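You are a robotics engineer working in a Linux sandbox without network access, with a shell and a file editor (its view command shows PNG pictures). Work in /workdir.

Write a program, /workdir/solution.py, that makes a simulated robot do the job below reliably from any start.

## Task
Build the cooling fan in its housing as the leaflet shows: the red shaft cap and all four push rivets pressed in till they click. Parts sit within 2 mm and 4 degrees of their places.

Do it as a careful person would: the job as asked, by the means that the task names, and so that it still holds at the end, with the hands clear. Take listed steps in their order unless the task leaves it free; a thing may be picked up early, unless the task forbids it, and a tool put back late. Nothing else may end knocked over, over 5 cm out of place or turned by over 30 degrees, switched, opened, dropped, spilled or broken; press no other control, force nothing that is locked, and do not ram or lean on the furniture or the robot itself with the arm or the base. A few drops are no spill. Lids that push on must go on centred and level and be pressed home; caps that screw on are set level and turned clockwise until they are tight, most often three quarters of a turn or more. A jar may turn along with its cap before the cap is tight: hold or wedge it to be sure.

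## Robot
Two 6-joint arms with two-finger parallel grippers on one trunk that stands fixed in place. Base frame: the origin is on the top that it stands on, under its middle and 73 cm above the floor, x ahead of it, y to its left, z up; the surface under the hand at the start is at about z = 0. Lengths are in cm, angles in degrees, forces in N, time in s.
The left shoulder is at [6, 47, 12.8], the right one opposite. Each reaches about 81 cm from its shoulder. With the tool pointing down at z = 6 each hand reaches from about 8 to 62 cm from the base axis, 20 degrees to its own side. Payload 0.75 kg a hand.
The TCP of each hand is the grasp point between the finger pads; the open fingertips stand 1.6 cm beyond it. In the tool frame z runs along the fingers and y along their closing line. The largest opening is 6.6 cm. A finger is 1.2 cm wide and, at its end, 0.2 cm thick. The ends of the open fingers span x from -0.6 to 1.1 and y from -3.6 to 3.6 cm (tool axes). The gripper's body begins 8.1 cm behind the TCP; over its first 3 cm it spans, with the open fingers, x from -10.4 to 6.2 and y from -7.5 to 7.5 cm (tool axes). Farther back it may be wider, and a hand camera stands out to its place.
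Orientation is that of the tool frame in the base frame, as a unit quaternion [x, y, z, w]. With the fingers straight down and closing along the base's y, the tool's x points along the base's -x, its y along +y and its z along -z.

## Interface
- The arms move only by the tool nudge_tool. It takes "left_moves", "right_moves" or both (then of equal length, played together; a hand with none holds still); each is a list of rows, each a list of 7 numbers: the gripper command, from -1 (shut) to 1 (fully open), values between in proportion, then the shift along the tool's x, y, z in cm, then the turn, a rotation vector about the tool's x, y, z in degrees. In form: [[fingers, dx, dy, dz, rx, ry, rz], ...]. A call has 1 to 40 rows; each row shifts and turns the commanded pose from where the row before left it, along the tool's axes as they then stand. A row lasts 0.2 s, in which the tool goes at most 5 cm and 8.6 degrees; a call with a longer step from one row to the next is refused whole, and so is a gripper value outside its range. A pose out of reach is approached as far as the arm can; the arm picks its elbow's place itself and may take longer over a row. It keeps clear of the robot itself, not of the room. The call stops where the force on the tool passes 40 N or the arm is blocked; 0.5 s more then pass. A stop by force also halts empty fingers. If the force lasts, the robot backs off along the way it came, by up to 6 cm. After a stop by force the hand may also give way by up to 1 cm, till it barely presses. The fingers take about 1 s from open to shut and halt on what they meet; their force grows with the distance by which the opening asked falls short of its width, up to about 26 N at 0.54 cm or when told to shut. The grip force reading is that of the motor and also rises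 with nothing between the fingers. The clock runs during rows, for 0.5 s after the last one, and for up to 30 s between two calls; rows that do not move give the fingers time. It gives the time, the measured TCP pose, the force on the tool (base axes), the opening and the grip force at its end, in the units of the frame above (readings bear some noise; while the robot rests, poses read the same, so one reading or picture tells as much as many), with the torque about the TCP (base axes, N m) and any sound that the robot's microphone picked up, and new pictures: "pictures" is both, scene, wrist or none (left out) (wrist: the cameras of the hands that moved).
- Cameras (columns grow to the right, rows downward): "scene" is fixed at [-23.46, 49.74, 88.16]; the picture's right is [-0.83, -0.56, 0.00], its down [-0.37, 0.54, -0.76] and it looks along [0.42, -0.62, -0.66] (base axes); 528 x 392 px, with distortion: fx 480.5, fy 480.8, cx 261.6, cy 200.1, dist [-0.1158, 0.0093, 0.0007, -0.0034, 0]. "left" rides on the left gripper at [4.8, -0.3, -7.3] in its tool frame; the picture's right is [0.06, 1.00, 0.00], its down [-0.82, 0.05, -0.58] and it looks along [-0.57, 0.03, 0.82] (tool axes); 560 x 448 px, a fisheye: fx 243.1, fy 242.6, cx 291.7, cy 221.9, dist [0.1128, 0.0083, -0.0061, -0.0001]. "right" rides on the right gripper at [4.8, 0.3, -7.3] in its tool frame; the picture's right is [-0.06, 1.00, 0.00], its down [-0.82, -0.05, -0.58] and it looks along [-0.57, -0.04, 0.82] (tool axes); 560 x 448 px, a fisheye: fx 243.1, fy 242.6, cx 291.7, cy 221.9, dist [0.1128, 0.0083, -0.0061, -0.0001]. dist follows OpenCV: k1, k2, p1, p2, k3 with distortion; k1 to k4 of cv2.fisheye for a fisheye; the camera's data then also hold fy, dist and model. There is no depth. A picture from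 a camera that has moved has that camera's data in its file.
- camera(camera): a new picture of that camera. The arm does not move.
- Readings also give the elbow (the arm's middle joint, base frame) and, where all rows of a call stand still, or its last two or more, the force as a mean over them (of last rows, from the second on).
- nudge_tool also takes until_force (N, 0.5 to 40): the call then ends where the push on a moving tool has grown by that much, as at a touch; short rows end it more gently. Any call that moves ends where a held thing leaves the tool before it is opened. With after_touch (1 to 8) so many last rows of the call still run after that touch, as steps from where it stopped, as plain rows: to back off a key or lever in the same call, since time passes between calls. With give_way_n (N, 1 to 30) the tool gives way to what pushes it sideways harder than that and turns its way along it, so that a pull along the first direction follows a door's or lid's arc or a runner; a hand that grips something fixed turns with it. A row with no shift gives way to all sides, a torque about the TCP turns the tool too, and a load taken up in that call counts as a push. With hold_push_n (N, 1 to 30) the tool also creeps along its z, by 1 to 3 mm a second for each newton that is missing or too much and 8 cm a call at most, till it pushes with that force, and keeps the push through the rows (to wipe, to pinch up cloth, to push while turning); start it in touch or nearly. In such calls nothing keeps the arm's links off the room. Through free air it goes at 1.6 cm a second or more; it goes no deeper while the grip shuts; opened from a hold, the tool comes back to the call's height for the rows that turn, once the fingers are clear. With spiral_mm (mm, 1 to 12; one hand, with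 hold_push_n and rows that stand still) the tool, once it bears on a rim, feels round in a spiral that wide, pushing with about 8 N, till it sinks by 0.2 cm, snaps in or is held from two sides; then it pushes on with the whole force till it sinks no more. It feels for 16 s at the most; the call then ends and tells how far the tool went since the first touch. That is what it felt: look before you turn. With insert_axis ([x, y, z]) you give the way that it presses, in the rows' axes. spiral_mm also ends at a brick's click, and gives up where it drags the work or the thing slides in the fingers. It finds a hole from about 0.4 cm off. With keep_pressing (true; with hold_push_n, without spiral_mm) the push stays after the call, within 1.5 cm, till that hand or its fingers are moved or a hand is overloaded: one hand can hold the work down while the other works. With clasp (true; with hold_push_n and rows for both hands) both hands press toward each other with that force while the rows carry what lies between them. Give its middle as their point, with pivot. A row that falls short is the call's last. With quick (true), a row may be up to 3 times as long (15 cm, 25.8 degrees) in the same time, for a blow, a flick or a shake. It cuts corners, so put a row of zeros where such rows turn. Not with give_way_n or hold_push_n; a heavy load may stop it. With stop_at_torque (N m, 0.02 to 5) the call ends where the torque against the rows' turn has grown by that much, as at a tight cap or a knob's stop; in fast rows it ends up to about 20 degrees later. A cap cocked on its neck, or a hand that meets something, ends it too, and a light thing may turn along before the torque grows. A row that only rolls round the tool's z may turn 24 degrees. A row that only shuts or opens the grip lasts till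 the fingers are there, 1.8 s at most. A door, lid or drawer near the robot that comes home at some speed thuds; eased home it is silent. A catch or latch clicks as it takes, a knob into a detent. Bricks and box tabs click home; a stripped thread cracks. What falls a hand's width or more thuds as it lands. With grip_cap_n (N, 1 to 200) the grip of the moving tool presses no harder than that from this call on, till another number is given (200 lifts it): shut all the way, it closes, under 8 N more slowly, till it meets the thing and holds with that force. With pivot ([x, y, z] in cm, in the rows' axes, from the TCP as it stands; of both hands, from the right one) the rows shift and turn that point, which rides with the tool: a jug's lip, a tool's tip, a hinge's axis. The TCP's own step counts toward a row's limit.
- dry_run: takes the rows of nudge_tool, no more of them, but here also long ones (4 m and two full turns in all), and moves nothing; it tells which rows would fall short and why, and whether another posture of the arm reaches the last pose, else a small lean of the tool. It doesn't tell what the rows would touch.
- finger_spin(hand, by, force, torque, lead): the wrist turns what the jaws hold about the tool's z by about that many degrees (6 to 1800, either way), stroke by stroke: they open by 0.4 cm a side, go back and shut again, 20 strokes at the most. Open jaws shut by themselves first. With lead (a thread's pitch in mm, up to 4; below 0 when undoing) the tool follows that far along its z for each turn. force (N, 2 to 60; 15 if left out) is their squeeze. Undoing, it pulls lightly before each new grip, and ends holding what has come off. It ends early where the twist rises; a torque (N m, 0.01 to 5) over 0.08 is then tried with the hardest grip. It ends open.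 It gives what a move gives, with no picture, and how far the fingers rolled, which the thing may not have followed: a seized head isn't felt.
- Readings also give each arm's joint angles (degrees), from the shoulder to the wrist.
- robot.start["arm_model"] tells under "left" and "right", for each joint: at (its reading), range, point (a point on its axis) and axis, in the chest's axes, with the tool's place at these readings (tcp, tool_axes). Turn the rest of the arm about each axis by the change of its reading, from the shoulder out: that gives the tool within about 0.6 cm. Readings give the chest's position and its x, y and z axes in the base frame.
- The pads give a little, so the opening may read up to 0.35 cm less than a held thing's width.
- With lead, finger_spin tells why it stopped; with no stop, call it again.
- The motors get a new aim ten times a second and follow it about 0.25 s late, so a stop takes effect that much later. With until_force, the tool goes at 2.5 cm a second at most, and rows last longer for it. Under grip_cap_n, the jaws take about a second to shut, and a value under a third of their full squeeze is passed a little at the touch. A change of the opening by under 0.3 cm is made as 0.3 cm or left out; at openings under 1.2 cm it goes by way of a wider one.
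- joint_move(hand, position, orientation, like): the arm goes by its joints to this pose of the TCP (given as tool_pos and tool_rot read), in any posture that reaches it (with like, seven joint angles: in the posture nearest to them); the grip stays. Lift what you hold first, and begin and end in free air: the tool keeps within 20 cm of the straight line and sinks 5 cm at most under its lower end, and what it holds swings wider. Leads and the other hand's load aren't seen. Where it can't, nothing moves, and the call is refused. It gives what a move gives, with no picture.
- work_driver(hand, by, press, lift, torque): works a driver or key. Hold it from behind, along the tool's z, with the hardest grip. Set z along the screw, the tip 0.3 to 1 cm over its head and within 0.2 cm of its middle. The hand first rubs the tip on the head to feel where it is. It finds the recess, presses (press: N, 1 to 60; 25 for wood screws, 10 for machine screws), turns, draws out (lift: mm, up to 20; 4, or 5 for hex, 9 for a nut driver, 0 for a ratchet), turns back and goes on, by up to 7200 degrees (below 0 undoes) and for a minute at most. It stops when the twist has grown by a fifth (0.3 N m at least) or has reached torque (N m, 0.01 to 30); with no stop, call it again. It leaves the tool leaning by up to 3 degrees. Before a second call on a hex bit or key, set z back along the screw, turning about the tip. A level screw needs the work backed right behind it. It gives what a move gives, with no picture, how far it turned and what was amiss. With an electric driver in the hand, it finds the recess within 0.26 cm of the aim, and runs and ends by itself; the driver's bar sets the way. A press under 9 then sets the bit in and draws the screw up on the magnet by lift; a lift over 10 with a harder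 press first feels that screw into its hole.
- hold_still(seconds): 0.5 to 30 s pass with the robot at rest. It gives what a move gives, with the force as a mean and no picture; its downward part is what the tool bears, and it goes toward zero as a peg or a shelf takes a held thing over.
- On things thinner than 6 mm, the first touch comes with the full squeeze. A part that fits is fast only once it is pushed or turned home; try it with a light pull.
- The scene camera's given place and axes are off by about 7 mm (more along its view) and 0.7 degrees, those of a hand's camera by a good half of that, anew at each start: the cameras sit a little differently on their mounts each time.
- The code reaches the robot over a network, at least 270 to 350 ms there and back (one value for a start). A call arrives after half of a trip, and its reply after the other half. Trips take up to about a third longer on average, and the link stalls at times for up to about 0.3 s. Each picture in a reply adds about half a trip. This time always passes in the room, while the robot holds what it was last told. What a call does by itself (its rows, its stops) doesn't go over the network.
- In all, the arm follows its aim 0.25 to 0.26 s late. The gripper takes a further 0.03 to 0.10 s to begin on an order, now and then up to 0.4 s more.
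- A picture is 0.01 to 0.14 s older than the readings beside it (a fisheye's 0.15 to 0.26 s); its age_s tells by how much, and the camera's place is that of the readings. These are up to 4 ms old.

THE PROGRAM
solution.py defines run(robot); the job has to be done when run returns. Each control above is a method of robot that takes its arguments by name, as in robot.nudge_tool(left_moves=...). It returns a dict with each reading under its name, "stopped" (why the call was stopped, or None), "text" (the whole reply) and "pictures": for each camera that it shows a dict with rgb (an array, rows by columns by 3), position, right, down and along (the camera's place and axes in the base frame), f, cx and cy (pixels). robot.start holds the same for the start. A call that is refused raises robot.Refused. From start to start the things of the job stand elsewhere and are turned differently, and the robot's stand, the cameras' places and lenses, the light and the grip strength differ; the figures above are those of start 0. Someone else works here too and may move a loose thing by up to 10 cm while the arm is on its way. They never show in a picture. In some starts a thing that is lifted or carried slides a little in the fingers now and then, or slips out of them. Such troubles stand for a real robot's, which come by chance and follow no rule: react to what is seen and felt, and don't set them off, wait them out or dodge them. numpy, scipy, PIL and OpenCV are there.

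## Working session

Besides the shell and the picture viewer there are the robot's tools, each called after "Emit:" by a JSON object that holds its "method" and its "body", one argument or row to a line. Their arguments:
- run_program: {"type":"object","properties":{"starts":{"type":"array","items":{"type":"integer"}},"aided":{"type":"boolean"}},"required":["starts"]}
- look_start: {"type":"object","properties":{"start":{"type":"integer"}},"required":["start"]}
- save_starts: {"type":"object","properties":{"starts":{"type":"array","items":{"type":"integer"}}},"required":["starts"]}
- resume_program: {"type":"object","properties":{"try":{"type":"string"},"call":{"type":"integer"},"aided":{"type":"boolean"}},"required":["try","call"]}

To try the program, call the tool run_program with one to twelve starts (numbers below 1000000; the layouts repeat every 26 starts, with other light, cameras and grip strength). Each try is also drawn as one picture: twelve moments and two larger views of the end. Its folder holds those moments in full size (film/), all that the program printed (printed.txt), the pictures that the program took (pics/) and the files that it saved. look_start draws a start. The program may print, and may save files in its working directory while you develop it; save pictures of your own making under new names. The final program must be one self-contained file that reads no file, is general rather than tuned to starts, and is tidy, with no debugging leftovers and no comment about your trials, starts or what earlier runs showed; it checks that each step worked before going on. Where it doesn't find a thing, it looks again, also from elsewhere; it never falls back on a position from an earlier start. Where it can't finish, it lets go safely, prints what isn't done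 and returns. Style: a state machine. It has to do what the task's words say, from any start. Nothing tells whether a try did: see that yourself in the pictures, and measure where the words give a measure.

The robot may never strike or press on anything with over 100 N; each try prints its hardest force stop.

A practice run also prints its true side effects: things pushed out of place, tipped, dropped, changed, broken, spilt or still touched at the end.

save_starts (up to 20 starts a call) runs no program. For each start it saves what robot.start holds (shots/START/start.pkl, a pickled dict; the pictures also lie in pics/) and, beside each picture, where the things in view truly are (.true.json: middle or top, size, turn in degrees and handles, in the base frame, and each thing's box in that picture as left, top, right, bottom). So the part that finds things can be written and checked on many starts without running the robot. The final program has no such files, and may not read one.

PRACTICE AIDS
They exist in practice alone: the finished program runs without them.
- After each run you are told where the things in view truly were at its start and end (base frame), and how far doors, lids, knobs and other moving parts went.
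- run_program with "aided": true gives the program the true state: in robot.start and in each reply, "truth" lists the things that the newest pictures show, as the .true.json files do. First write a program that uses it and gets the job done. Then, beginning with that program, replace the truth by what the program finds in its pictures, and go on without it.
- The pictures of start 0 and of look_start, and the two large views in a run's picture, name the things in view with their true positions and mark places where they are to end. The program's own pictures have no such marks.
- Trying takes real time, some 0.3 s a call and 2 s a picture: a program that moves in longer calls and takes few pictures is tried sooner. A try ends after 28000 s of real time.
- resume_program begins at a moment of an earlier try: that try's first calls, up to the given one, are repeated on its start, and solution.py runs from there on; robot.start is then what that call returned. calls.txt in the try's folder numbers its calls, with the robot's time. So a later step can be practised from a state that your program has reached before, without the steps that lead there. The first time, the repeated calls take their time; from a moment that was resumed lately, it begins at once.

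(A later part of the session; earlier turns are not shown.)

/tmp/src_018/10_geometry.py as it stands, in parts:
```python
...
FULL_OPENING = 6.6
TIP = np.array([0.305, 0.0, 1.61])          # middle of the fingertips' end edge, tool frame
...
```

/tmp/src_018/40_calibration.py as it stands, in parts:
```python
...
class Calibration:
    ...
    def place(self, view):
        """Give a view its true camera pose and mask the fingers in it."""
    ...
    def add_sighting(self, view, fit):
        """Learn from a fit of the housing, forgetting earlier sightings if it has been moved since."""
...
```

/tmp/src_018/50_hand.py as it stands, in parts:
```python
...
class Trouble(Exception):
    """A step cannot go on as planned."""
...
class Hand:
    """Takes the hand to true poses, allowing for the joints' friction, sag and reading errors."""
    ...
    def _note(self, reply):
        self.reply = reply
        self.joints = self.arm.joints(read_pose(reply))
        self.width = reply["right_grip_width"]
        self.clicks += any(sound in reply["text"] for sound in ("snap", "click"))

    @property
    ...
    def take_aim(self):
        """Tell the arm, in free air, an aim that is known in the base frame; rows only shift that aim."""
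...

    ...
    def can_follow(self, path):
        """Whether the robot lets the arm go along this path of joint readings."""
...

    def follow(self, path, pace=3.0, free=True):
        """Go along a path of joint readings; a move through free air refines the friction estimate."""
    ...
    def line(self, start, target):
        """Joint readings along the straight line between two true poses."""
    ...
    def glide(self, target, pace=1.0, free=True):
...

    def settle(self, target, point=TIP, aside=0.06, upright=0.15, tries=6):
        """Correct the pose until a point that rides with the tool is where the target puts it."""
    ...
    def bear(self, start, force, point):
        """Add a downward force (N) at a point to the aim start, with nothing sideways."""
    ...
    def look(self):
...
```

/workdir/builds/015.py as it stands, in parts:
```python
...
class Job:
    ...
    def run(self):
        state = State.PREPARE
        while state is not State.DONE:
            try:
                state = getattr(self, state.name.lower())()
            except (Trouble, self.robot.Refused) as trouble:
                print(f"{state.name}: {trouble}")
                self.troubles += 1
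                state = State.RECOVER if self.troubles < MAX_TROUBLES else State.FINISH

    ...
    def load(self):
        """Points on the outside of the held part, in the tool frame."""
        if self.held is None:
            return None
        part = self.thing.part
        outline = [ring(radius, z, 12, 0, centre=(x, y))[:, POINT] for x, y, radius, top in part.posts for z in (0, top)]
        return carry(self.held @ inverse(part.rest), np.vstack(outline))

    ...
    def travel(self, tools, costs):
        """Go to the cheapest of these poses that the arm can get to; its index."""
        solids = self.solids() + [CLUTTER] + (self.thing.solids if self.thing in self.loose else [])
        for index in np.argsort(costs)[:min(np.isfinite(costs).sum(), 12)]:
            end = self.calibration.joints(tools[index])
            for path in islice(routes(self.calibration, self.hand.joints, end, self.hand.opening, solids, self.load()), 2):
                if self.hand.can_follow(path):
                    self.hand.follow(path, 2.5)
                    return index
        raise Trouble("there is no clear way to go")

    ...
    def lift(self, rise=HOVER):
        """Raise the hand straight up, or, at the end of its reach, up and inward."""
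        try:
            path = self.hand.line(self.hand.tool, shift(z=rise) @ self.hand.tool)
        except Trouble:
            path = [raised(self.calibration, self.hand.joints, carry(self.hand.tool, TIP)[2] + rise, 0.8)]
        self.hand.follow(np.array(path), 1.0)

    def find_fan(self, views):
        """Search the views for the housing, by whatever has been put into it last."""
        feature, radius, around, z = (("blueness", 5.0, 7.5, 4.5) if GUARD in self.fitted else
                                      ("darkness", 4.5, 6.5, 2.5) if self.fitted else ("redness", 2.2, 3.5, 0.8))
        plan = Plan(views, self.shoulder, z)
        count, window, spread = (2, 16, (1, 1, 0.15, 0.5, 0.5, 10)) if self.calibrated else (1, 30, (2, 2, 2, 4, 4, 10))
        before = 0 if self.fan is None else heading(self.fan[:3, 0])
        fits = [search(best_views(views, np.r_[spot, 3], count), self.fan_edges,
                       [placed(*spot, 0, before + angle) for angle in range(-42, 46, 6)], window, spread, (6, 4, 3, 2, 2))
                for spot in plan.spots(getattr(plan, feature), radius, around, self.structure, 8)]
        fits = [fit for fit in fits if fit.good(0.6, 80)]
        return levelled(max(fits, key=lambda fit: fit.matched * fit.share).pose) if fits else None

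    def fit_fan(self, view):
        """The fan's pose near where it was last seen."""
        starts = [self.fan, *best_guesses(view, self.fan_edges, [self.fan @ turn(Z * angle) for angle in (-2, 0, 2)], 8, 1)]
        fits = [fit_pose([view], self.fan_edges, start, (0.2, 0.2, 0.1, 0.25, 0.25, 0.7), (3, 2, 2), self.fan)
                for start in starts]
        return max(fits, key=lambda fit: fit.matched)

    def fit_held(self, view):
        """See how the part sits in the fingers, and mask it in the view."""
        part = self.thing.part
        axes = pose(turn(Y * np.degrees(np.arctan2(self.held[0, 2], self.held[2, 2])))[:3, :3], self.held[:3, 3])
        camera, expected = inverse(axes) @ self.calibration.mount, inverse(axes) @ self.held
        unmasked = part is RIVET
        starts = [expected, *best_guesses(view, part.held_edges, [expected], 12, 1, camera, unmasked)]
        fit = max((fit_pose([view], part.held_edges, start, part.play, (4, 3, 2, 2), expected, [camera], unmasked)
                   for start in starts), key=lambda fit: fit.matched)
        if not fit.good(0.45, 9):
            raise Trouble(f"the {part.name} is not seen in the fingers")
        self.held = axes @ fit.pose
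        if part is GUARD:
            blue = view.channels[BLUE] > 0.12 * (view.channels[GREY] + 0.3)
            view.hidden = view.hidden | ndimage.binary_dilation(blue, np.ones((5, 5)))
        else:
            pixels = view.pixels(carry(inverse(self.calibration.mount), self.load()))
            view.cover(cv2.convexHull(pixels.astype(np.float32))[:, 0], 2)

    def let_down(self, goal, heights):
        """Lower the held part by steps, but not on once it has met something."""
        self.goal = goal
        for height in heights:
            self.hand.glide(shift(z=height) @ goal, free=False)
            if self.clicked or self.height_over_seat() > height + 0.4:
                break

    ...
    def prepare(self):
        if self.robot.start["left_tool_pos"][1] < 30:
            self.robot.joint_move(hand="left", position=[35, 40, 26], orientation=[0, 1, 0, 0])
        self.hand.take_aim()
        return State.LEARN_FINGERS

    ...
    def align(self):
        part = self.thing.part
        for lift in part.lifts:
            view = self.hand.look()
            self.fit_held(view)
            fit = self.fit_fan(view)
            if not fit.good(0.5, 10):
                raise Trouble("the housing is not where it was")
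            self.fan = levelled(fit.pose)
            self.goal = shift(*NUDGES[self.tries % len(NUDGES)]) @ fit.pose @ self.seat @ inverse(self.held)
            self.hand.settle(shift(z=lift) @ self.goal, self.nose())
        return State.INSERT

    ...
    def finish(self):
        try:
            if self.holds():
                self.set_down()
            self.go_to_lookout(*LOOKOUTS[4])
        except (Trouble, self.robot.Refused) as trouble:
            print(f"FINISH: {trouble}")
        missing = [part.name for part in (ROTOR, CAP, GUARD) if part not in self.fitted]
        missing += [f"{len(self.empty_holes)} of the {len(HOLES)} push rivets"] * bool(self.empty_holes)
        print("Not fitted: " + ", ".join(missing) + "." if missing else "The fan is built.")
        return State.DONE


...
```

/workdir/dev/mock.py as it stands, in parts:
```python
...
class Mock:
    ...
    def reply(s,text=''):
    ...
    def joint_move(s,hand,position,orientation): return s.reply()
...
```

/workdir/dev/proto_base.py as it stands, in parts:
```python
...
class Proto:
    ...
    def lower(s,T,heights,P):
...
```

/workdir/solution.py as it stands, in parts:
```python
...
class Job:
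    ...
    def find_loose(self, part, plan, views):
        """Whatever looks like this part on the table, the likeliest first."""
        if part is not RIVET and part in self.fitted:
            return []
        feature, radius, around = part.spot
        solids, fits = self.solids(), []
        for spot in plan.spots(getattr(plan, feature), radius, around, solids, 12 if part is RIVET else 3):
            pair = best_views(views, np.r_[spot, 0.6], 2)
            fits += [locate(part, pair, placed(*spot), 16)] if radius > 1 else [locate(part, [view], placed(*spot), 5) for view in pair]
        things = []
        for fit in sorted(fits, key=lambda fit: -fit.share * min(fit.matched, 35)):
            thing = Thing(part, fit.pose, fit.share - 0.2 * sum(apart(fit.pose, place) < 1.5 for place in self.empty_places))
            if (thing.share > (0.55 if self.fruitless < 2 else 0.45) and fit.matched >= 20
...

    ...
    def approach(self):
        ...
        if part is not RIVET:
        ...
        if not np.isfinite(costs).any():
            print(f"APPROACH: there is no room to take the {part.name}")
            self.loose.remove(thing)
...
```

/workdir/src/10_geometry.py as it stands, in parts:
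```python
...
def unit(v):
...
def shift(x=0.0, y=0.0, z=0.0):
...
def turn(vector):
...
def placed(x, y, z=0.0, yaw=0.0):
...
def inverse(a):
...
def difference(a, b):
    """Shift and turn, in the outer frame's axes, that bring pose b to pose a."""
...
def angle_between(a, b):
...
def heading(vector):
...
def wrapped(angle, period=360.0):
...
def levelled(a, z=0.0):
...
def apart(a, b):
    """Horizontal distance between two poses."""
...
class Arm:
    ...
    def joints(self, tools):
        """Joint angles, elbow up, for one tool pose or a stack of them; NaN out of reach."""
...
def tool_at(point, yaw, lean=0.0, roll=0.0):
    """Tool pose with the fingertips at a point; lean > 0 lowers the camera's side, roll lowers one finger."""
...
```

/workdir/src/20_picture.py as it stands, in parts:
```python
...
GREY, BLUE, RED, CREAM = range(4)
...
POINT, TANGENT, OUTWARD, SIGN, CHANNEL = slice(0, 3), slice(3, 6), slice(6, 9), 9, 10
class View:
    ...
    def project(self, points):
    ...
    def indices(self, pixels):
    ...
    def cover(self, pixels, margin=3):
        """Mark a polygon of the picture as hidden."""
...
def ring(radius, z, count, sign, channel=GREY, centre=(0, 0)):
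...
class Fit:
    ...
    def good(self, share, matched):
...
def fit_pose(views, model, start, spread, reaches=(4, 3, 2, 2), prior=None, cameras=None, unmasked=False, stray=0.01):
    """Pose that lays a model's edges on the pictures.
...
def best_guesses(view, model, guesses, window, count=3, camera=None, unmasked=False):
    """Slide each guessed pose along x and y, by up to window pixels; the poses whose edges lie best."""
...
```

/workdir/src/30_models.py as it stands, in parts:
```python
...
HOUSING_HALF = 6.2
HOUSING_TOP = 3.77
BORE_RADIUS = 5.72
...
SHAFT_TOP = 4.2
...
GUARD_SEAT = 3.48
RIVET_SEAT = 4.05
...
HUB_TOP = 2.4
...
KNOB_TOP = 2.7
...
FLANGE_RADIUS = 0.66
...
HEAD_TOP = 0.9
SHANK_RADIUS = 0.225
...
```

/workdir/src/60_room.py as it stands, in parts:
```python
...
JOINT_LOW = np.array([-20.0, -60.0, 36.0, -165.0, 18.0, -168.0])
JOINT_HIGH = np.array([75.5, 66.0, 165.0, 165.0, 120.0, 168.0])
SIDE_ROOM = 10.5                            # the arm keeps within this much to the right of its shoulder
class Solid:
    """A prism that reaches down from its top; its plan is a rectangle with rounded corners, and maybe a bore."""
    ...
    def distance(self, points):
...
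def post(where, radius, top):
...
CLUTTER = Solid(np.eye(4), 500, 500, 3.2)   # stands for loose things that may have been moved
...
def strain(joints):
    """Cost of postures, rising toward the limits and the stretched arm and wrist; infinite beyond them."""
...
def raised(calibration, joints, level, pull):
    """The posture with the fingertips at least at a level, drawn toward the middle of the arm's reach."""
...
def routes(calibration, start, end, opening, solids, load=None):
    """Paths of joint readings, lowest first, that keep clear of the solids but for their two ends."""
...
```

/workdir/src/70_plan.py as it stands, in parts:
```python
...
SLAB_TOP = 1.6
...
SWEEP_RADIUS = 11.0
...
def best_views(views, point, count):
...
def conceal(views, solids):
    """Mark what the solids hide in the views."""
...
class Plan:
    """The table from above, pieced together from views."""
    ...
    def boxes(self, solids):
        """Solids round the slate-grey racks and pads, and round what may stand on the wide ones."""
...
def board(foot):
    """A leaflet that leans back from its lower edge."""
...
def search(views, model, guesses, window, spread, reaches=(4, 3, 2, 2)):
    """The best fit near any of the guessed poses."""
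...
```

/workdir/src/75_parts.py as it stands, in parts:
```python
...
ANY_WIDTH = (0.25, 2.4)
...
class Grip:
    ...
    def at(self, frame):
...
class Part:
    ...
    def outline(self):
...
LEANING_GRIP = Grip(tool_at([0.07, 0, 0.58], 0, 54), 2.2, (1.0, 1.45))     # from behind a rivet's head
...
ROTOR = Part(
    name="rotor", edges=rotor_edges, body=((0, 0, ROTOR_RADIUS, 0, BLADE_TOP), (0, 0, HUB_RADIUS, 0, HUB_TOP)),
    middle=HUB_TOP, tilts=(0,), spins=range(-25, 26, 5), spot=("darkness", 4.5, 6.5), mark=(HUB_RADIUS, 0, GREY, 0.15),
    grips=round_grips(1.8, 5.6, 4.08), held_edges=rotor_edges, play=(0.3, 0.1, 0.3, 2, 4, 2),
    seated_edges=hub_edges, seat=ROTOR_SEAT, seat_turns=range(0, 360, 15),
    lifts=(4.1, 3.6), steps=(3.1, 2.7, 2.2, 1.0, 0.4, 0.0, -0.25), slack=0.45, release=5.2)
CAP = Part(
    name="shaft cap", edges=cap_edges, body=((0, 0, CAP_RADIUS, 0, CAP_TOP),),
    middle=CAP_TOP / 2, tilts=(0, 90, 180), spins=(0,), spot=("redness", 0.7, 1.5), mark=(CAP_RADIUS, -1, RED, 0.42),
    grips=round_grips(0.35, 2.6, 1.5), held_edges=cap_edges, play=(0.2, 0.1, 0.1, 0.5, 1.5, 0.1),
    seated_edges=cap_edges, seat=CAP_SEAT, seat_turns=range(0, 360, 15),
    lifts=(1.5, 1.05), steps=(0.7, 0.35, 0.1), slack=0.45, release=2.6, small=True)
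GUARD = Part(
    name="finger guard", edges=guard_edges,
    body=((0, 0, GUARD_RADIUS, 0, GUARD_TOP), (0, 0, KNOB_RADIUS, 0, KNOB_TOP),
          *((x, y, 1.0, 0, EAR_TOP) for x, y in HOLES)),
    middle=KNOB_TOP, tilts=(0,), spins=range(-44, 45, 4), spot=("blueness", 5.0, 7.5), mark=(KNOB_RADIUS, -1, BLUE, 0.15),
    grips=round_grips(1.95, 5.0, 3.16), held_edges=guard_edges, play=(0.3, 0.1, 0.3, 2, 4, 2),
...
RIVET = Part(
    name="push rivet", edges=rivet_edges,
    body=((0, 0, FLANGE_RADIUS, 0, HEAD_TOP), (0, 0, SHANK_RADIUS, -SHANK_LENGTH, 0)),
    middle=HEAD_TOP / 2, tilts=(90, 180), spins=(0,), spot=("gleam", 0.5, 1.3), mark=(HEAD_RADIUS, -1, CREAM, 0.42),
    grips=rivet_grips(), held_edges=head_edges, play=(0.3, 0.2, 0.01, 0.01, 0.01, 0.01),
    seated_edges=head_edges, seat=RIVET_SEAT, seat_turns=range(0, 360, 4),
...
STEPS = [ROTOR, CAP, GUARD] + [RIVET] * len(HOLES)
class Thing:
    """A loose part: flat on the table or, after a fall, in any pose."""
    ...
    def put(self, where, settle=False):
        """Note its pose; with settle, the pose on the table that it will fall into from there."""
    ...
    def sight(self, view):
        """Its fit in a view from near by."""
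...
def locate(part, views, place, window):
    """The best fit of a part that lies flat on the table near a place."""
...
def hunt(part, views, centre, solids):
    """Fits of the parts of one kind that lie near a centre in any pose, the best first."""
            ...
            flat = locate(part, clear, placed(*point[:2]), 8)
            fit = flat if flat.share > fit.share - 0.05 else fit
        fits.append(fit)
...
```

```bash
cd /workdir; sed -i 's/flat.share > fit.share - 0.05/flat.share > fit.share - 0.12/' src/75_parts.py; cat > src/80_job.py <<'E'


# ---------------------------------------------------------------------------
# The job, as a state machine
# ---------------------------------------------------------------------------

LOOKOUTS = [(15, 27, -22), (60, 27, -22), (72, 38, 0), (42, 38, 0),     # the arm's swing, its reach, the hand's lean
            (10, 38, 0), (25, 48, 15), (50, 48, 15), (72, 48, 15)]
LOOKOUT_HEIGHT = 22.0
HOVER = 3.0
SIGHTINGS = 9
PATIENCE = 120                              # states that may pass without a part being fitted
NUDGES = [(0, 0), (0, 0), (0.13, 0), (-0.13, 0), (0, 0.13), (0, -0.13)]


class State(Enum):
    PREPARE = auto()        # move the left hand out of the way
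    LEARN_FINGERS = auto()  # find the right hand's fingers in its camera
    SURVEY = auto()         # look over the table and find the housing
    CALIBRATE = auto()      # look at the housing from all round, to learn the arm's errors
    REVISIT = auto()        # look at the housing closely again
    MAP = auto()            # find the loose parts and whatever is in the way
    CHOOSE = auto()         # take up the leaflet's next step
    SEEK = auto()           # look from all round where a part may have fallen or been moved to
    APPROACH = auto()       # hover over the part and see exactly how it lies
    GRASP = auto()
    SET_DOWN = auto()       # lay the part where it can be taken again in a better grip
    CARRY = auto()
    ALIGN = auto()
    INSERT = auto()
    PRESS = auto()          # press the held part until it clicks
    RELEASE = auto()
    CHECK = auto()          # see that the part sits in the fan
    PUSH_HOME = auto()      # press a part that has not clicked with the shut fingertips
    RECOVER = auto()
    FINISH = auto()
    DONE = auto()


class Job:
    def __init__(self, robot):
        self.robot = robot
        self.hand = Hand(robot)
        self.calibration = self.hand.calibration
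        self.shoulder = self.hand.arm.shoulder
        self.structure = [post(np.eye(4), 5, 100), post(shift(*self.shoulder[:2]), 11, 10),
                          Solid(shift(y=self.shoulder[1] - SIDE_ROOM - 50), 500, 50, 100)]
        self.views = []
        self.boards = []
        self.boxes = []
        self.loose = []
        self.fitted = []
        self.empty_holes = list(HOLES)
        self.fan = None                         # the housing's pose
        self.fan_lost = False
        self.thing = None                       # the part at hand
        self.grip = None
        self.held = None                        # its pose in the tool frame
        self.seat = None                        # its pose to be, in the housing's frame
        self.goal = None                        # the tool's pose that puts it there
        self.last_seen = None                   # where it was when it got lost
        self.leads = []                         # places where it may be
        self.empty_places = deque(maxlen=8)
        self.failed_grips = deque(maxlen=8)
        self.clicks_before = self.effort = self.rounds = self.tries = self.looks = 0

    def run(self):
        state = State.PREPARE
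        while state is not State.DONE:
            self.effort += 1
            if self.effort > PATIENCE and (self.held is None or state is State.RECOVER):
                state = State.FINISH
            try:
                state = getattr(self, state.name.lower())()
            except (Trouble, self.robot.Refused) as trouble:
                print(f"{state.name}: {trouble}")
                state = State.RECOVER

    # ----- what is known -----

    @property
    def part(self):
        return STEPS[len(self.fitted)] if len(self.fitted) < len(STEPS) else None

    @property
    def calibrated(self):
        return len(self.calibration.sightings) >= SIGHTINGS

    @property
    def fan_edges(self):
        return guarded_edges if GUARD in self.fitted else frame_edges if self.fitted else housing_edges

    @property
    def clicked(self):
        return self.hand.clicks > self.clicks_before

    @property
    def holding(self):
        return self.held is not None and self.hand.width > ANY_WIDTH[0]

    @property
    def nose(self):
        """The held part's leading point, in the tool frame."""
        return carry(self.held, Z * self.part.outline[:, 2].min())

    def fan_solids(self):
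        if self.fan is None:
            return []
        if self.fan_lost:
            return [post(self.fan, 19, GUARD_SEAT + KNOB_TOP)]
        cylinders = [(0, 0, SHANK_RADIUS, SHAFT_TOP)]
        cylinders += [(x, y, radius, part.seat + top) for part in self.fitted[:3] for x, y, radius, _, top in part.body]
        cylinders += [(*hole, FLANGE_RADIUS, RIVET_SEAT + HEAD_TOP) for hole in HOLES if hole not in self.empty_holes]
        return [Solid(self.fan, HOUSING_HALF, HOUSING_HALF, HOUSING_TOP, bore=BORE_RADIUS),
                *(post(self.fan @ shift(x, y), radius, top) for x, y, radius, top in cylinders)]

    def solids(self, fan=True):
        """Everything on the table but the part at hand; a leaflet not yet found is put right behind the housing."""
        boards = self.boards or ([] if self.fan is None else [board(shift(self.fan[0, 3] + 8, self.fan[1, 3]))])
        loose = [solid for thing in self.loose if thing is not self.thing for solid in thing.solids()]
        return self.structure + boards + self.boxes + loose + (self.fan_solids() if fan else [])

    def load(self):
        """Points on the outside of the held part, in the tool frame."""
        return None if self.held is None else carry(self.held, self.part.outline[::2])

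    def height_over_goal(self):
        return (carry(self.hand.tool, self.nose) - carry(self.goal, self.nose))[2]

    def seat_of(self, where):
        """The seat that the part stands in at this pose, if any."""
        part, local = self.part, inverse(self.fan) @ where
        angle = min(part.seat_turns, key=lambda angle: abs(wrapped(angle - heading(local[:3, 0]))))
        seat = min((placed(*middle, part.seat, angle) for middle in (HOLES if part is RIVET else [(0, 0)])),
                   key=lambda seat: apart(seat, local))
        level = angle_between(local[:3, 2], Z) < (20 if part.small else 3)
        square = part is not GUARD or angle_between(local[:3, 0], seat[:3, 0]) < 3
        low = local[2, 3] - part.seat < (part.slack + 0.3 if part.small else 0.3)
        return seat if level and square and low and apart(seat, local) < 0.4 else None

    def is_fitted_rivet(self, where):
        middle = carry(inverse(self.fan) @ where, Z * RIVET.middle)
        return any(np.linalg.norm(middle - [*hole, RIVET_SEAT + RIVET.middle]) < 0.9
                   for hole in HOLES if hole not in self.empty_holes)

    def note_fitted(self):
        if self.part is RIVET:
            self.empty_holes.remove(tuple(self.seat[:2, 3]))
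        self.fitted.append(self.part)
        self.effort, self.leads, self.last_seen = 0, [], None
        return State.CHOOSE

    def note_lost(self, where):
        self.last_seen = where
        self.leads.insert(0, where)
        return State.SEEK

    # ----- moving -----

    def awkwardness(self, tools, opening, solids, wanted, load=None):
        return awkwardness(self.calibration, tools, opening, solids, wanted, load)

    def detour(self, tools):
        return np.nan_to_num(np.linalg.norm(self.calibration.joints(tools) - self.hand.joints, axis=-1)) / 400

    def grip_costs(self, grips):
        """What each grip costs: by its kind, for want of room, and for being like one that has failed."""
        middle = carry(self.thing.pose, Z * self.part.middle)
        solids = [solid for solid in self.solids() if solid.distance(middle) > 0.2]
        tools, openings = np.array([grip.tool for grip in grips]), np.array([grip.opening for grip in grips])
        costs = np.array([grip.cost for grip in grips])
        for failed in self.failed_grips:
            costs += 2 * np.exp(-(((tools - failed)[:, :3] * [3, 3, 3, 0.5]) ** 2).sum((1, 2)))
        for opening, height in product(set(openings), (0, HOVER)):
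            chosen = openings == opening
            costs[chosen] += self.awkwardness(shift(z=height) @ tools[chosen], opening, solids, 1.0)
        return costs

    def travel(self, tools, costs, avoid=()):
        """Go to the cheapest of these poses that the arm can get to; its index."""
        hand = self.hand
        solids = [*self.solids(), CLUTTER, *avoid, *(self.thing.solids() if self.thing in self.loose else [])]
        for index in np.argsort(costs)[:min(np.isfinite(costs).sum(), 12)]:
            end = self.calibration.joints(tools[index])
            for path in islice(routes(self.calibration, hand.joints, end, hand.opening, solids, self.load()), 2):
                if hand.can_follow(path):
                    hand.follow(path, 2.5)
                    return index
        raise Trouble("there is no clear way to go")

    def go_to_lookout(self, swing, reach, lean):
        tool = tool_at([reach, 0, LOOKOUT_HEIGHT], 0, lean)
        self.travel([placed(*self.shoulder[:2], 0, swing - less) @ tool for less in (0, 4, 8)], np.arange(3))

    def lift(self, rise=HOVER):
        """Raise the hand straight up, or, at the end of its reach, up and inward."""
        try:
            path = self.hand.line(self.hand.tool, shift(z=rise) @ self.hand.tool)
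        except Trouble:
            path = [raised(self.calibration, self.hand.joints, carry(self.hand.tool, TIP)[2] + rise, 0.8)]
        self.hand.follow(np.array(path), 1.0)

    def let_down(self, goal, heights):
        """Lower the held part by steps, but not on once it has met something."""
        self.goal = goal
        for height in heights:
            self.hand.glide(shift(z=height) @ goal, free=False)
            if self.clicked or self.height_over_goal() > height + 0.4:
                break

    def press_until_click(self, point, forces):
        start = self.hand.aim
        for force in forces:
            if self.clicked:
                break
            self.hand.bear(start, force, point)
        self.hand.bear(start, 0, point)

    # ----- looking -----

    def look_wide(self):
        if self.hand.opening != FULL_OPENING:
            self.hand.grip(FULL_OPENING)
        self.views.append(self.hand.look())
        return self.views[-1]

    def look_round(self, place):
        """Views of a place, each from a posture as unlike the earlier ones as the arm allows."""
        self.rounds += 1
        tools = np.array([tool_at([*place[:2, 3], 2.5], yaw + 7 * self.rounds, lean) @ shift(*TIP - [1.5, 0, 10.5])
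                          for yaw in range(0, 360, 20) for lean in (-35, -20, 0, 20, 35)])
        costs = self.awkwardness(tools, FULL_OPENING, self.solids() + [CLUTTER], 3)
        postures = np.nan_to_num(self.calibration.joints(tools)) * [1, 1, 1, 1.5, 1, 0.6]
        novelty, visited = 100 - np.abs(postures[:, [3, 5]]).sum(1), []
        while True:
            visited.append(postures[self.travel(tools, costs - novelty / 25, [post(levelled(place), 9, 8)])])
            novelty = np.linalg.norm(postures[:, None] - visited, axis=2).min(1)
            yield self.look_wide()

    def find_fan(self, views):
        """Search the views for the housing, by whatever has been put into it last."""
        feature, radius, around, z = (("blueness", 5.0, 7.5, 4.5) if GUARD in self.fitted else
                                      ("darkness", 4.5, 6.5, 2.5) if self.fitted else ("redness", 2.2, 3.5, 0.8))
        plan = Plan(views, self.shoulder, z)
        spots = plan.spots(getattr(plan, feature), radius, around, self.structure, 8)
        count, window, spread = 1, 30, (2, 2, 2, 4, 4, 10)
        if self.calibrated:
            spots, count, window, spread = [self.fan[:2, 3], *spots], 2, 16, (1, 1, 0.15, 0.5, 0.5, 10)
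        before = 0 if self.fan is None else heading(self.fan[:3, 0])
        fits = [search(best_views(views, np.r_[spot, 3], count), self.fan_edges,
                       [placed(*spot, 0, before + angle) for angle in range(-42, 46, 6)],
                       window, spread, (6, 4, 3, 2, 2)) for spot in spots]
        fits = [fit for fit in fits if fit.good(0.6, 80)]
        if fits:
            self.fan, self.fan_lost = levelled(max(fits, key=lambda fit: fit.merit).pose), False
        return bool(fits)

    def fit_fan(self, view):
        """The fan's pose near where it was last seen."""
        guesses = [self.fan @ turn(Z * angle) for angle in (-2, 0, 2)]
        fits = [fit_pose([view], self.fan_edges, start, (0.2, 0.2, 0.1, 0.25, 0.25, 0.7), (3, 2, 2), self.fan)
                for start in (self.fan, *best_guesses(view, self.fan_edges, guesses, 8, 1))]
        return max(fits, key=lambda fit: fit.matched)

    def fit_held(self, view):
        """See how the part sits in the fingers, and mask it in the view."""
        part, unmasked = self.part, self.part is RIVET
        axes = shift(*self.held[:3, 3]) @ turn(Y * np.degrees(np.arctan2(self.held[0, 2], self.held[2, 2])))
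        camera, expected = inverse(axes) @ self.calibration.mount, inverse(axes) @ self.held
        starts = [expected, *best_guesses(view, part.held_edges, [expected], 12, 1, camera, unmasked)]
        fit = max((fit_pose([view], part.held_edges, start, part.play, (4, 3, 2, 2), expected, [camera], unmasked)
                   for start in starts), key=lambda fit: fit.matched)
        if not (self.holding and fit.good(0.45, 9)):
            raise Trouble(f"the {part.name} is not seen in the fingers")
        self.held = axes @ fit.pose
        if part is GUARD:
            blue = view.channels[BLUE] > 0.12 * (view.channels[GREY] + 0.3)
            view.hidden = view.hidden | ndimage.binary_dilation(blue, np.ones((5, 5)))
        else:
            pixels = view.pixels(carry(inverse(self.calibration.mount), self.load()))
            view.cover(cv2.convexHull(pixels.astype(np.float32))[:, 0], 2)

    def find_loose(self, part, plan, views):
        """Whatever looks like this part on the table, the likeliest first."""
        if part is not RIVET and part in self.fitted:
            return []
        feature, radius, around = part.spot
        solids, fits, things = self.solids(), [], []
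        for spot in plan.spots(getattr(plan, feature), radius, around, solids, 12 if part is RIVET else 3):
            pair = best_views(views, np.r_[spot, 0.6], 2)
            fits += ([locate(part, [view], placed(*spot), 5) for view in pair] if part.small else
                     [locate(part, pair, placed(*spot), 16)])
        for fit in sorted(fits, key=lambda fit: -fit.share * min(fit.matched, 35)):
            doubt = 0.2 * sum(apart(fit.pose, place) < 1.5 for place in self.empty_places)
            thing = Thing(part, fit.pose, fit.share - doubt)
            if (thing.share > 0.55 and fit.matched >= 20
                    and all(apart(thing.place, other.place) > 2.2 for other in things)
                    and all(solid.distance(thing.place[:3, 3]) > 0 for solid in solids)):
                things.append(thing)
        return sorted(things, key=lambda thing: -thing.share)

    def hunches(self, plan):
        """Places that deserve a closer look if the part is not among the loose things."""
        feature, radius, around = self.part.spot
        spots = [placed(*spot) for spot in plan.spots(getattr(plan, feature), radius, around, self.solids(), 12)]
        fresh = [spot for spot in spots if all(apart(spot, place) > 5 for place in self.empty_places)]
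        return [place for place in (self.last_seen, self.fan) if place is not None] + fresh[:2]

    def sees_seated(self, view):
        """Whether a view shows the part in its seat."""
        part, seat = self.part, self.fan @ self.seat
        fit = search([view], part.seated_edges, [seat], 6, (0.3, 0.3, 0.3, 2, 2, 5), (3, 2, 2))
        if part is ROTOR:       # in its seat it covers the motor's red coils
            hub = view.indices(view.project(carry(seat, ring(1.5, HUB_TOP, 36, 0)[:, POINT])))
            if np.percentile(view.channels[RED][hub], 90) > 0.08:
                return False
        return fit.good(0.45 if part.small else 0.65, 10) and self.seat_of(fit.pose) is not None

    # ----- the states -----

    def prepare(self):
        if self.robot.start["left_tool_pos"][1] < 30:
            self.robot.joint_move(hand="left", position=[35, 40, 26], orientation=[0, 1, 0, 0])
        self.hand.take_aim()
        return State.LEARN_FINGERS

    def learn_fingers(self):
        self.tries += 1
        self.go_to_lookout((13, 64, 47, 30)[self.tries % 4], 36, -5)
        views = []
        for opening in (1.6, 3.3, 4.9, FULL_OPENING):
            self.hand.grip(opening)
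            views.insert(0, self.hand.look())
        return State.SURVEY if self.calibration.learn_fingers(views) else State.LEARN_FINGERS

    def survey(self):
        self.views, self.thing = [], None
        for swing, reach, lean in LOOKOUTS:
            self.go_to_lookout(swing - (0, 7, 3, 11)[self.rounds % 4], reach - (0, 0, 3)[self.rounds % 3], lean)
            self.look_wide()
        found = self.find_fan(self.views)
        if self.calibrated:
            return State.REVISIT
        self.rounds += not found
        return State.CALIBRATE if found else State.SURVEY

    def calibrate(self):
        for view in islice(self.look_round(self.fan), 2 * SIGHTINGS):
            rough = len(self.calibration.sightings) < 2
            heights, angles, window = ((0, -1.5, 1.5), range(-8, 9, 4), 50) if rough else ((0,), (-2, 0, 2), 20)
            guesses = [self.fan @ placed(0, 0, z, angle) for z, angle in product(heights, angles)]
            fit = search([view], self.fan_edges, guesses, window, (2, 2, 2, 4, 4, 6), (6, 4, 3, 2, 2))
            if not fit.good(0.6, 80):
                break
            self.fan = self.calibration.add_sighting(view, fit)
            if self.calibrated:
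                return State.MAP
        return State.SURVEY

    def revisit(self):
        self.find_fan(list(islice(self.look_round(self.fan), 4)))
        return State.SURVEY if self.fan_lost else State.MAP

    def map(self):
        views = [self.calibration.place(view) for view in self.views]
        self.boards = self.boards or Plan(views, self.shoulder).boards()
        height = RIVET_SEAT + HEAD_TOP if GUARD in self.fitted else HOUSING_TOP
        conceal(views, [Solid(self.fan, HOUSING_HALF, HOUSING_HALF, height), *self.boards])
        plan = Plan(views, self.shoulder)
        self.loose, self.boxes = [], []
        for part in (ROTOR, GUARD):
            self.loose += self.find_loose(part, plan, views)[:1]
        ears = [post(thing.place, 8.4, 3) for thing in self.loose if thing.part is GUARD]
        self.boxes = plan.boxes(self.solids() + ears + [post(self.fan, BORE_RADIUS, 3)])
        conceal(views, [box for box in self.boxes if box.top > SLAB_TOP])
        plan = Plan(views, self.shoulder)
        for part in (CAP, RIVET):
            self.loose += self.find_loose(part, plan, views)
        self.leads = self.hunches(plan)
        return State.CHOOSE

    def choose(self):
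        if self.part is None:
            return State.FINISH
        self.thing = next((thing for thing in self.loose if thing.part is self.part), None)
        self.looks = 0
        return State.APPROACH if self.thing is not None else State.SEEK if self.leads else State.SURVEY

    def seek(self):
        part, lead = self.part, self.leads.pop(0)
        self.thing = None
        views = list(islice(self.look_round(lead), 6))
        if apart(lead, self.fan) < SWEEP_RADIUS:
            self.find_fan(views)
        fits = [fit for fit in hunt(part, views, lead[:2, 3], self.boards + self.boxes + self.fan_solids())
                if fit.good(0.5, 50) and not self.is_fitted_rivet(fit.pose)]
        if not fits:
            self.empty_places.append(lead)
            return State.CHOOSE
        self.seat, self.clicks_before = self.seat_of(fits[0].pose), self.hand.clicks
        if self.seat is not None:
            return State.PUSH_HOME if part.small else self.note_fitted()
        things = [Thing(part, fit.pose, fit.share) for fit in fits[:len(self.empty_holes) if part is RIVET else 1]]
        self.loose = things + [other for other in self.loose
                               if other.part is not part or all(apart(other.place, new.place) > 1.5 for new in things)]
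        return State.CHOOSE

    def approach(self):
        thing, part, hand = self.thing, self.part, self.hand
        if self.looks and part is RIVET and thing.flat and thing.tilt == part.tilts[0]:
            self.grip = LEANING_GRIP.at(thing.place)
            if self.grip_costs([self.grip])[0] < 1.35:
                self.travel([shift(z=2) @ self.grip.tool], [0])
                return State.GRASP
        grips = thing.grips()
        hovers = np.array([shift(z=HOVER) @ grip.tool for grip in grips])
        costs = self.grip_costs(grips) + self.detour(hovers)
        if part is not RIVET:
            seats = np.array([self.fan @ placed(0, 0, part.seat + part.lifts[0], angle) for angle in part.seat_turns])
            costs += [strain(self.calibration.joints(seats @ inverse(thing.pose) @ grip.tool)).min() if grip.fits else 0
                      for grip in grips]
        if not np.isfinite(costs).any():
            print(f"APPROACH: there is no room to take the {part.name}")
            self.loose.remove(thing)
            return State.CHOOSE
        if not self.looks:
            hand.grip(grips[np.argmin(costs)].opening)
        before = hand.tool
        self.grip = grips[self.travel(hovers, costs)]
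        way = difference(hand.tool, before)
        if self.looks > 2 or (self.looks and np.linalg.norm(way[:3]) < 1.2 and np.linalg.norm(way[3:]) < 20):
            return State.GRASP
        fit = thing.sight(hand.look())
        if not fit.good(0.6 if thing.flat else 0.5, 25):
            self.loose.remove(thing)
            self.empty_places.append(thing.place)
            self.failed_grips.append(self.grip.tool)
            return self.note_lost(thing.place) if thing.share > 0.7 else State.CHOOSE
        thing.put(fit.pose, settle=thing.flat)
        self.looks += 1
        return State.APPROACH

    def grasp(self):
        hand, thing, target = self.hand, self.thing, self.grip.tool
        if hand.opening != self.grip.opening:
            hand.grip(self.grip.opening)
        self.failed_grips.append(target)
        hand.settle(shift(z=1.4) @ target, aside=0.1, upright=0.3)
        self.loose.remove(thing)
        for height in (0.8, 0.3):
            hand.glide(shift(z=height) @ target)
            if (carry(hand.tool, TIP) - carry(target, TIP))[2] > height + 0.35 and hand.support > 5:
                raise Trouble(f"the fingers have met something beside the {self.part.name}")
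        hand.settle(target, aside=0.08, upright=0.1, tries=3)
        held = inverse(hand.tool) @ thing.pose
        hand.grip(0)
        if not self.grip.widths[0] < hand.width < self.grip.widths[1]:
            hand.grip(self.grip.opening)
            raise Trouble(f"the fingers have missed the {self.part.name}")
        self.failed_grips.pop()
        self.held = shift(y=-carry(held, Z * self.part.middle)[1]) @ held
        self.seat, self.leads, self.tries, self.clicks_before = None, [], 0, hand.clicks
        self.lift()
        if not self.grip.fits:
            return State.SET_DOWN
        if self.part is not RIVET:
            self.fit_held(hand.look())
        return State.CARRY

    def set_down(self):
        hand, part, solids = self.hand, self.part, self.solids()
        places = np.array([placed(x, y, 0, yaw)
                           for x, y, yaw in product(range(14, 45, 3), range(-42, -5, 3), range(0, 360, 20))])
        tools = places @ (part.rest if self.grip.lie is None else self.grip.lie) @ inverse(self.held)
        costs = self.awkwardness(tools, self.grip.opening, solids, 3, self.load()) + self.detour(tools)
        costs += np.linalg.norm(places[:, :2, 3] - hand.tool[:2, 3], axis=1) / 100
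        if part is RIVET:
            costs += self.awkwardness(places @ LEANING_GRIP.tool, LEANING_GRIP.opening, solids, 3)
        self.seat = None
        self.let_down(tools[self.travel(shift(z=2) @ tools, costs)], (0.4, 0.1, -0.1))
        self.thing = Thing(part, hand.tool @ self.held)
        self.thing.put(hand.tool @ self.held, settle=True)
        hand.grip(self.grip.opening)
        self.held = None
        self.loose.insert(0, self.thing)
        self.lift()
        return State.SURVEY if self.fan_lost else State.CHOOSE

    def carry(self):
        part, middle = self.part, (0, 0)
        if part is RIVET:
            middle = max(self.empty_holes, key=lambda hole: apart(self.fan @ shift(*hole), shift(*self.shoulder)))
        seats = np.array([placed(*middle, part.seat, angle) for angle in part.seat_turns])
        tools, solids = self.fan @ seats @ inverse(self.held), self.solids(fan=part is RIVET)
        seat_costs = self.awkwardness(shift(z=0.4) @ tools, self.hand.width + 0.3, solids, 0.25 if part is RIVET else 1)
        backs = (4, 2, 0) if part is GUARD else (0,)            # the guard hides the housing unless it is held back
        above = np.array([shift(*Z * (part.lifts[0] + 1.5) - back * unit(tool[:3, 0] * [1, 1, 0])) @ tool
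                          for back in backs for tool in tools])
        costs = np.concatenate([seat_costs - back / 4 for back in backs])
        costs += self.awkwardness(above, part.release, solids, 1) + self.detour(above)
        self.seat = seats[self.travel(above, costs) % len(seats)]
        return State.ALIGN

    def align(self):
        for lift in self.part.lifts:
            view = self.hand.look()
            self.fit_held(view)
            fit = self.fit_fan(view)
            if fit.missed > max(fit.matched, 4):
                self.fan_lost = True
                raise Trouble("the housing is not where it was")
            self.fan = levelled(fit.pose)
            self.goal = shift(*NUDGES[self.tries % len(NUDGES)]) @ fit.pose @ self.seat @ inverse(self.held)
            self.hand.settle(shift(z=lift) @ self.goal, self.nose)
        return State.INSERT

    def insert(self):
        part = self.part
        self.let_down(self.goal, part.steps)
        if self.clicked or self.height_over_goal() < part.slack:
            return State.PRESS if part.small else State.RELEASE
        self.tries += 1
        self.hand.glide(shift(z=part.lifts[0]) @ self.goal, free=False)
        return State.ALIGN if self.tries < len(NUDGES) else State.SET_DOWN

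    def press(self):
        self.press_until_click(self.nose, (3, 6, 9, 12, 15, 19, 23))
        return State.RELEASE

    def release(self):
        self.hand.grip(self.part.release)
        self.held = None
        self.lift()
        return State.CHECK

    def check(self):
        view = self.hand.look()
        fit = self.fit_fan(view)
        if fit.good(0.5, 30):
            self.fan = levelled(fit.pose)
        seen = self.sees_seated(view)
        if self.clicked if self.part.small else seen:
            return self.note_fitted()
        print(f"CHECK: the {self.part.name} is not home")
        return State.PUSH_HOME if seen else self.note_lost(self.fan @ self.seat)

    def push_home(self):
        top = carry(self.fan @ self.seat, Z * self.part.outline[:, 2].max())
        options = np.array(list(product(range(0, 360, 15), (0, 8, -8))))
        tools = np.array([tool_at(top, yaw, lean) for yaw, lean in options])
        costs = self.awkwardness(tools, 0, self.solids(fan=False), 1) + self.detour(tools) + np.abs(options[:, 1]) / 8
        self.hand.grip(0)
        target = tools[self.travel(shift(z=HOVER) @ tools, costs)]
        self.hand.settle(shift(z=1.3) @ target)
        for height in (0.8, 0.5, 0.2):
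            self.hand.glide(shift(z=height) @ target, free=False)
        self.press_until_click(TIP, (4, 8, 12, 16, 20, 25, 30))
        self.lift()
        self.hand.grip(self.part.release)
        if not self.clicked:
            print(f"PUSH_HOME: the {self.part.name} does not click")
            return self.note_lost(self.fan @ self.seat)
        return State.CHECK

    def recover(self):
        hand = self.hand
        hand.grip(hand.opening)
        if self.held is not None and self.seat is not None and self.clicked:
            return State.RELEASE
        lost = None if self.thing is None or self.holding else self.thing.place
        if self.held is not None and not self.holding:
            lost, self.held = hand.tool @ self.held, None
        height = carry(hand.tool, TIP)[2]
        if height < 10:
            self.lift(2 if self.holding else 11 - height)
        hand.take_aim()
        if self.calibration.finger_fit is None:
            return State.LEARN_FINGERS
        if self.holding:
            return State.SET_DOWN
        return State.SURVEY if lost is None or self.fan_lost else self.note_lost(lost)

    def finish(self):
        try:
            if self.holding:
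                self.set_down()
            self.go_to_lookout(*LOOKOUTS[4])
        except (Trouble, self.robot.Refused) as trouble:
            print(f"FINISH: {trouble}")
        missing = [part.name for part in (ROTOR, CAP, GUARD) if part not in self.fitted]
        missing += [f"{len(self.empty_holes)} of the {len(HOLES)} push rivets"] * bool(self.empty_holes)
        print("Not fitted: " + ", ".join(missing) + "." if missing else "The fan is built.")
        return State.DONE


def run(robot):
    Job(robot).run()
E
python - <<'E'
def sub(fn, a, b, n=1):
    s=open(fn).read(); assert s.count(a)>=1,(fn,a); open(fn,'w').write(s.replace(a,b,n))
sub('/workdir/src/50_hand.py','''        self.width = reply["right_grip_width"]
''','''        self.width = reply["right_grip_width"]
        self.support = reply["right_ft_force"][2]
''')
sub('/workdir/src/60_room.py','75.5, 66.0','76.0, 66.0')
E
grep -h -A2 "CHECK finger guard" runs/01[68]_*/out.txt | grep "search\|fit_fan" | cut -c1-120; grep -h -A2 "CHECK rotor" runs/018_*/out.txt | grep "search" | cut -c1-120
```

```text
  fit_fan 219 73 0.46 [ 0.19 -0.    0.02 -0.03  0.02 -0.03]
  search 219 guard_edges 199 0.86 at [30.49 -1.48  3.42] d [ 0.03  0.05 -0.06  0.18 -0.25  0.02]
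  fit_fan 162 73 0.44 [-0.02 -0.01  0.03  0.02 -0.11  0.05]
  search 162 guard_edges 227 0.90 at [38.03 -2.91  3.43] d [-0.02  0.01 -0.05 -0.01  0.18  0.08]
  fit_fan 197 65 0.41 [-0.01  0.18  0.05  0.04 -0.   -0.17]
  search 197 guard_edges 203 0.88 at [31.9  -9.18  3.44] d [ 0.03 -0.   -0.04  0.14 -0.63 -0.28]
  fit_fan 160 70 0.44 [-0.01 -0.02 -0.01 -0.03 -0.02  0.02]
  search 160 guard_edges 209 0.87 at [ 38.23 -11.24   3.42] d [ 0.02  0.01 -0.06  0.25  0.36  0.02]
  fit_fan 205 77 0.48 [-0.02 -0.   -0.01  0.    0.05  0.02]
  search 205 guard_edges 216 0.87 at [ 36.07 -10.34   3.41] d [ 0.01  0.02 -0.07  0.06 -0.16  0.09]
  fit_fan 176 67 0.42 [ 0.08  0.09 -0.08 -0.09 -0.06 -0.13]
  search 176 guard_edges 233 0.91 at [36.24 -1.55  3.57] d [-0.02  0.33  0.09  1.11  0.23 -0.  ]
  fit_fan 168 68 0.43 [ 0.02  0.03 -0.    0.06 -0.06 -0.01]
  search 168 guard_edges 219 0.88 at [38.14 -2.66  3.45] d [ 0.01  0.1  -0.03  0.11  0.02 -0.08]
  fit_fan 170 90 0.57 [ 0.02 -0.    0.07 -0.1   0.06  0.09]
  search 170 guard_edges 218 0.85 at [35.77 -3.9   3.44] d [ 0.    0.05 -0.04 -0.61 -0.65 -0.03]
  fit_fan 166 73 0.51 [ 0.    0.02 -0.02  0.04  0.01  0.03]
  search 166 guard_edges 184 0.86 at [42.93 -3.1   3.37] d [ 0.03  0.03 -0.11  0.26 -0.36 -0.02]
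  search 143 hub_edges 37 0.93 at [ 36.13 -10.34   0.93] d [ 0.03  0.01 -0.07 -0.74 -1.02 -0.  ]
  search 98 hub_edges 37 0.93 at [36.37 -1.95  0.94] d [-0.02  0.   -0.06 -0.98 -0.77  0.01]
  search 98 hub_edges 37 0.93 at [38.26 -2.75  1.  ] d [ 0.04  0.02 -0.   -0.06 -0.52 -0.  ]
  search 98 hub_edges 37 0.93 at [35.82 -3.8   0.95] d [ 0.04  0.02 -0.05  0.17 -1.14  0.01]
  search 102 hub_edges 34 0.85 at [43.08 -2.9   1.09] d [-0.04 -0.    0.09 -0.48 -0.22 -0.  ]
  search 106 hub_edges 36 0.90 at [36.64 -6.19  0.96] d [ 0.05  0.01 -0.04  0.17 -1.17  0.  ]
```

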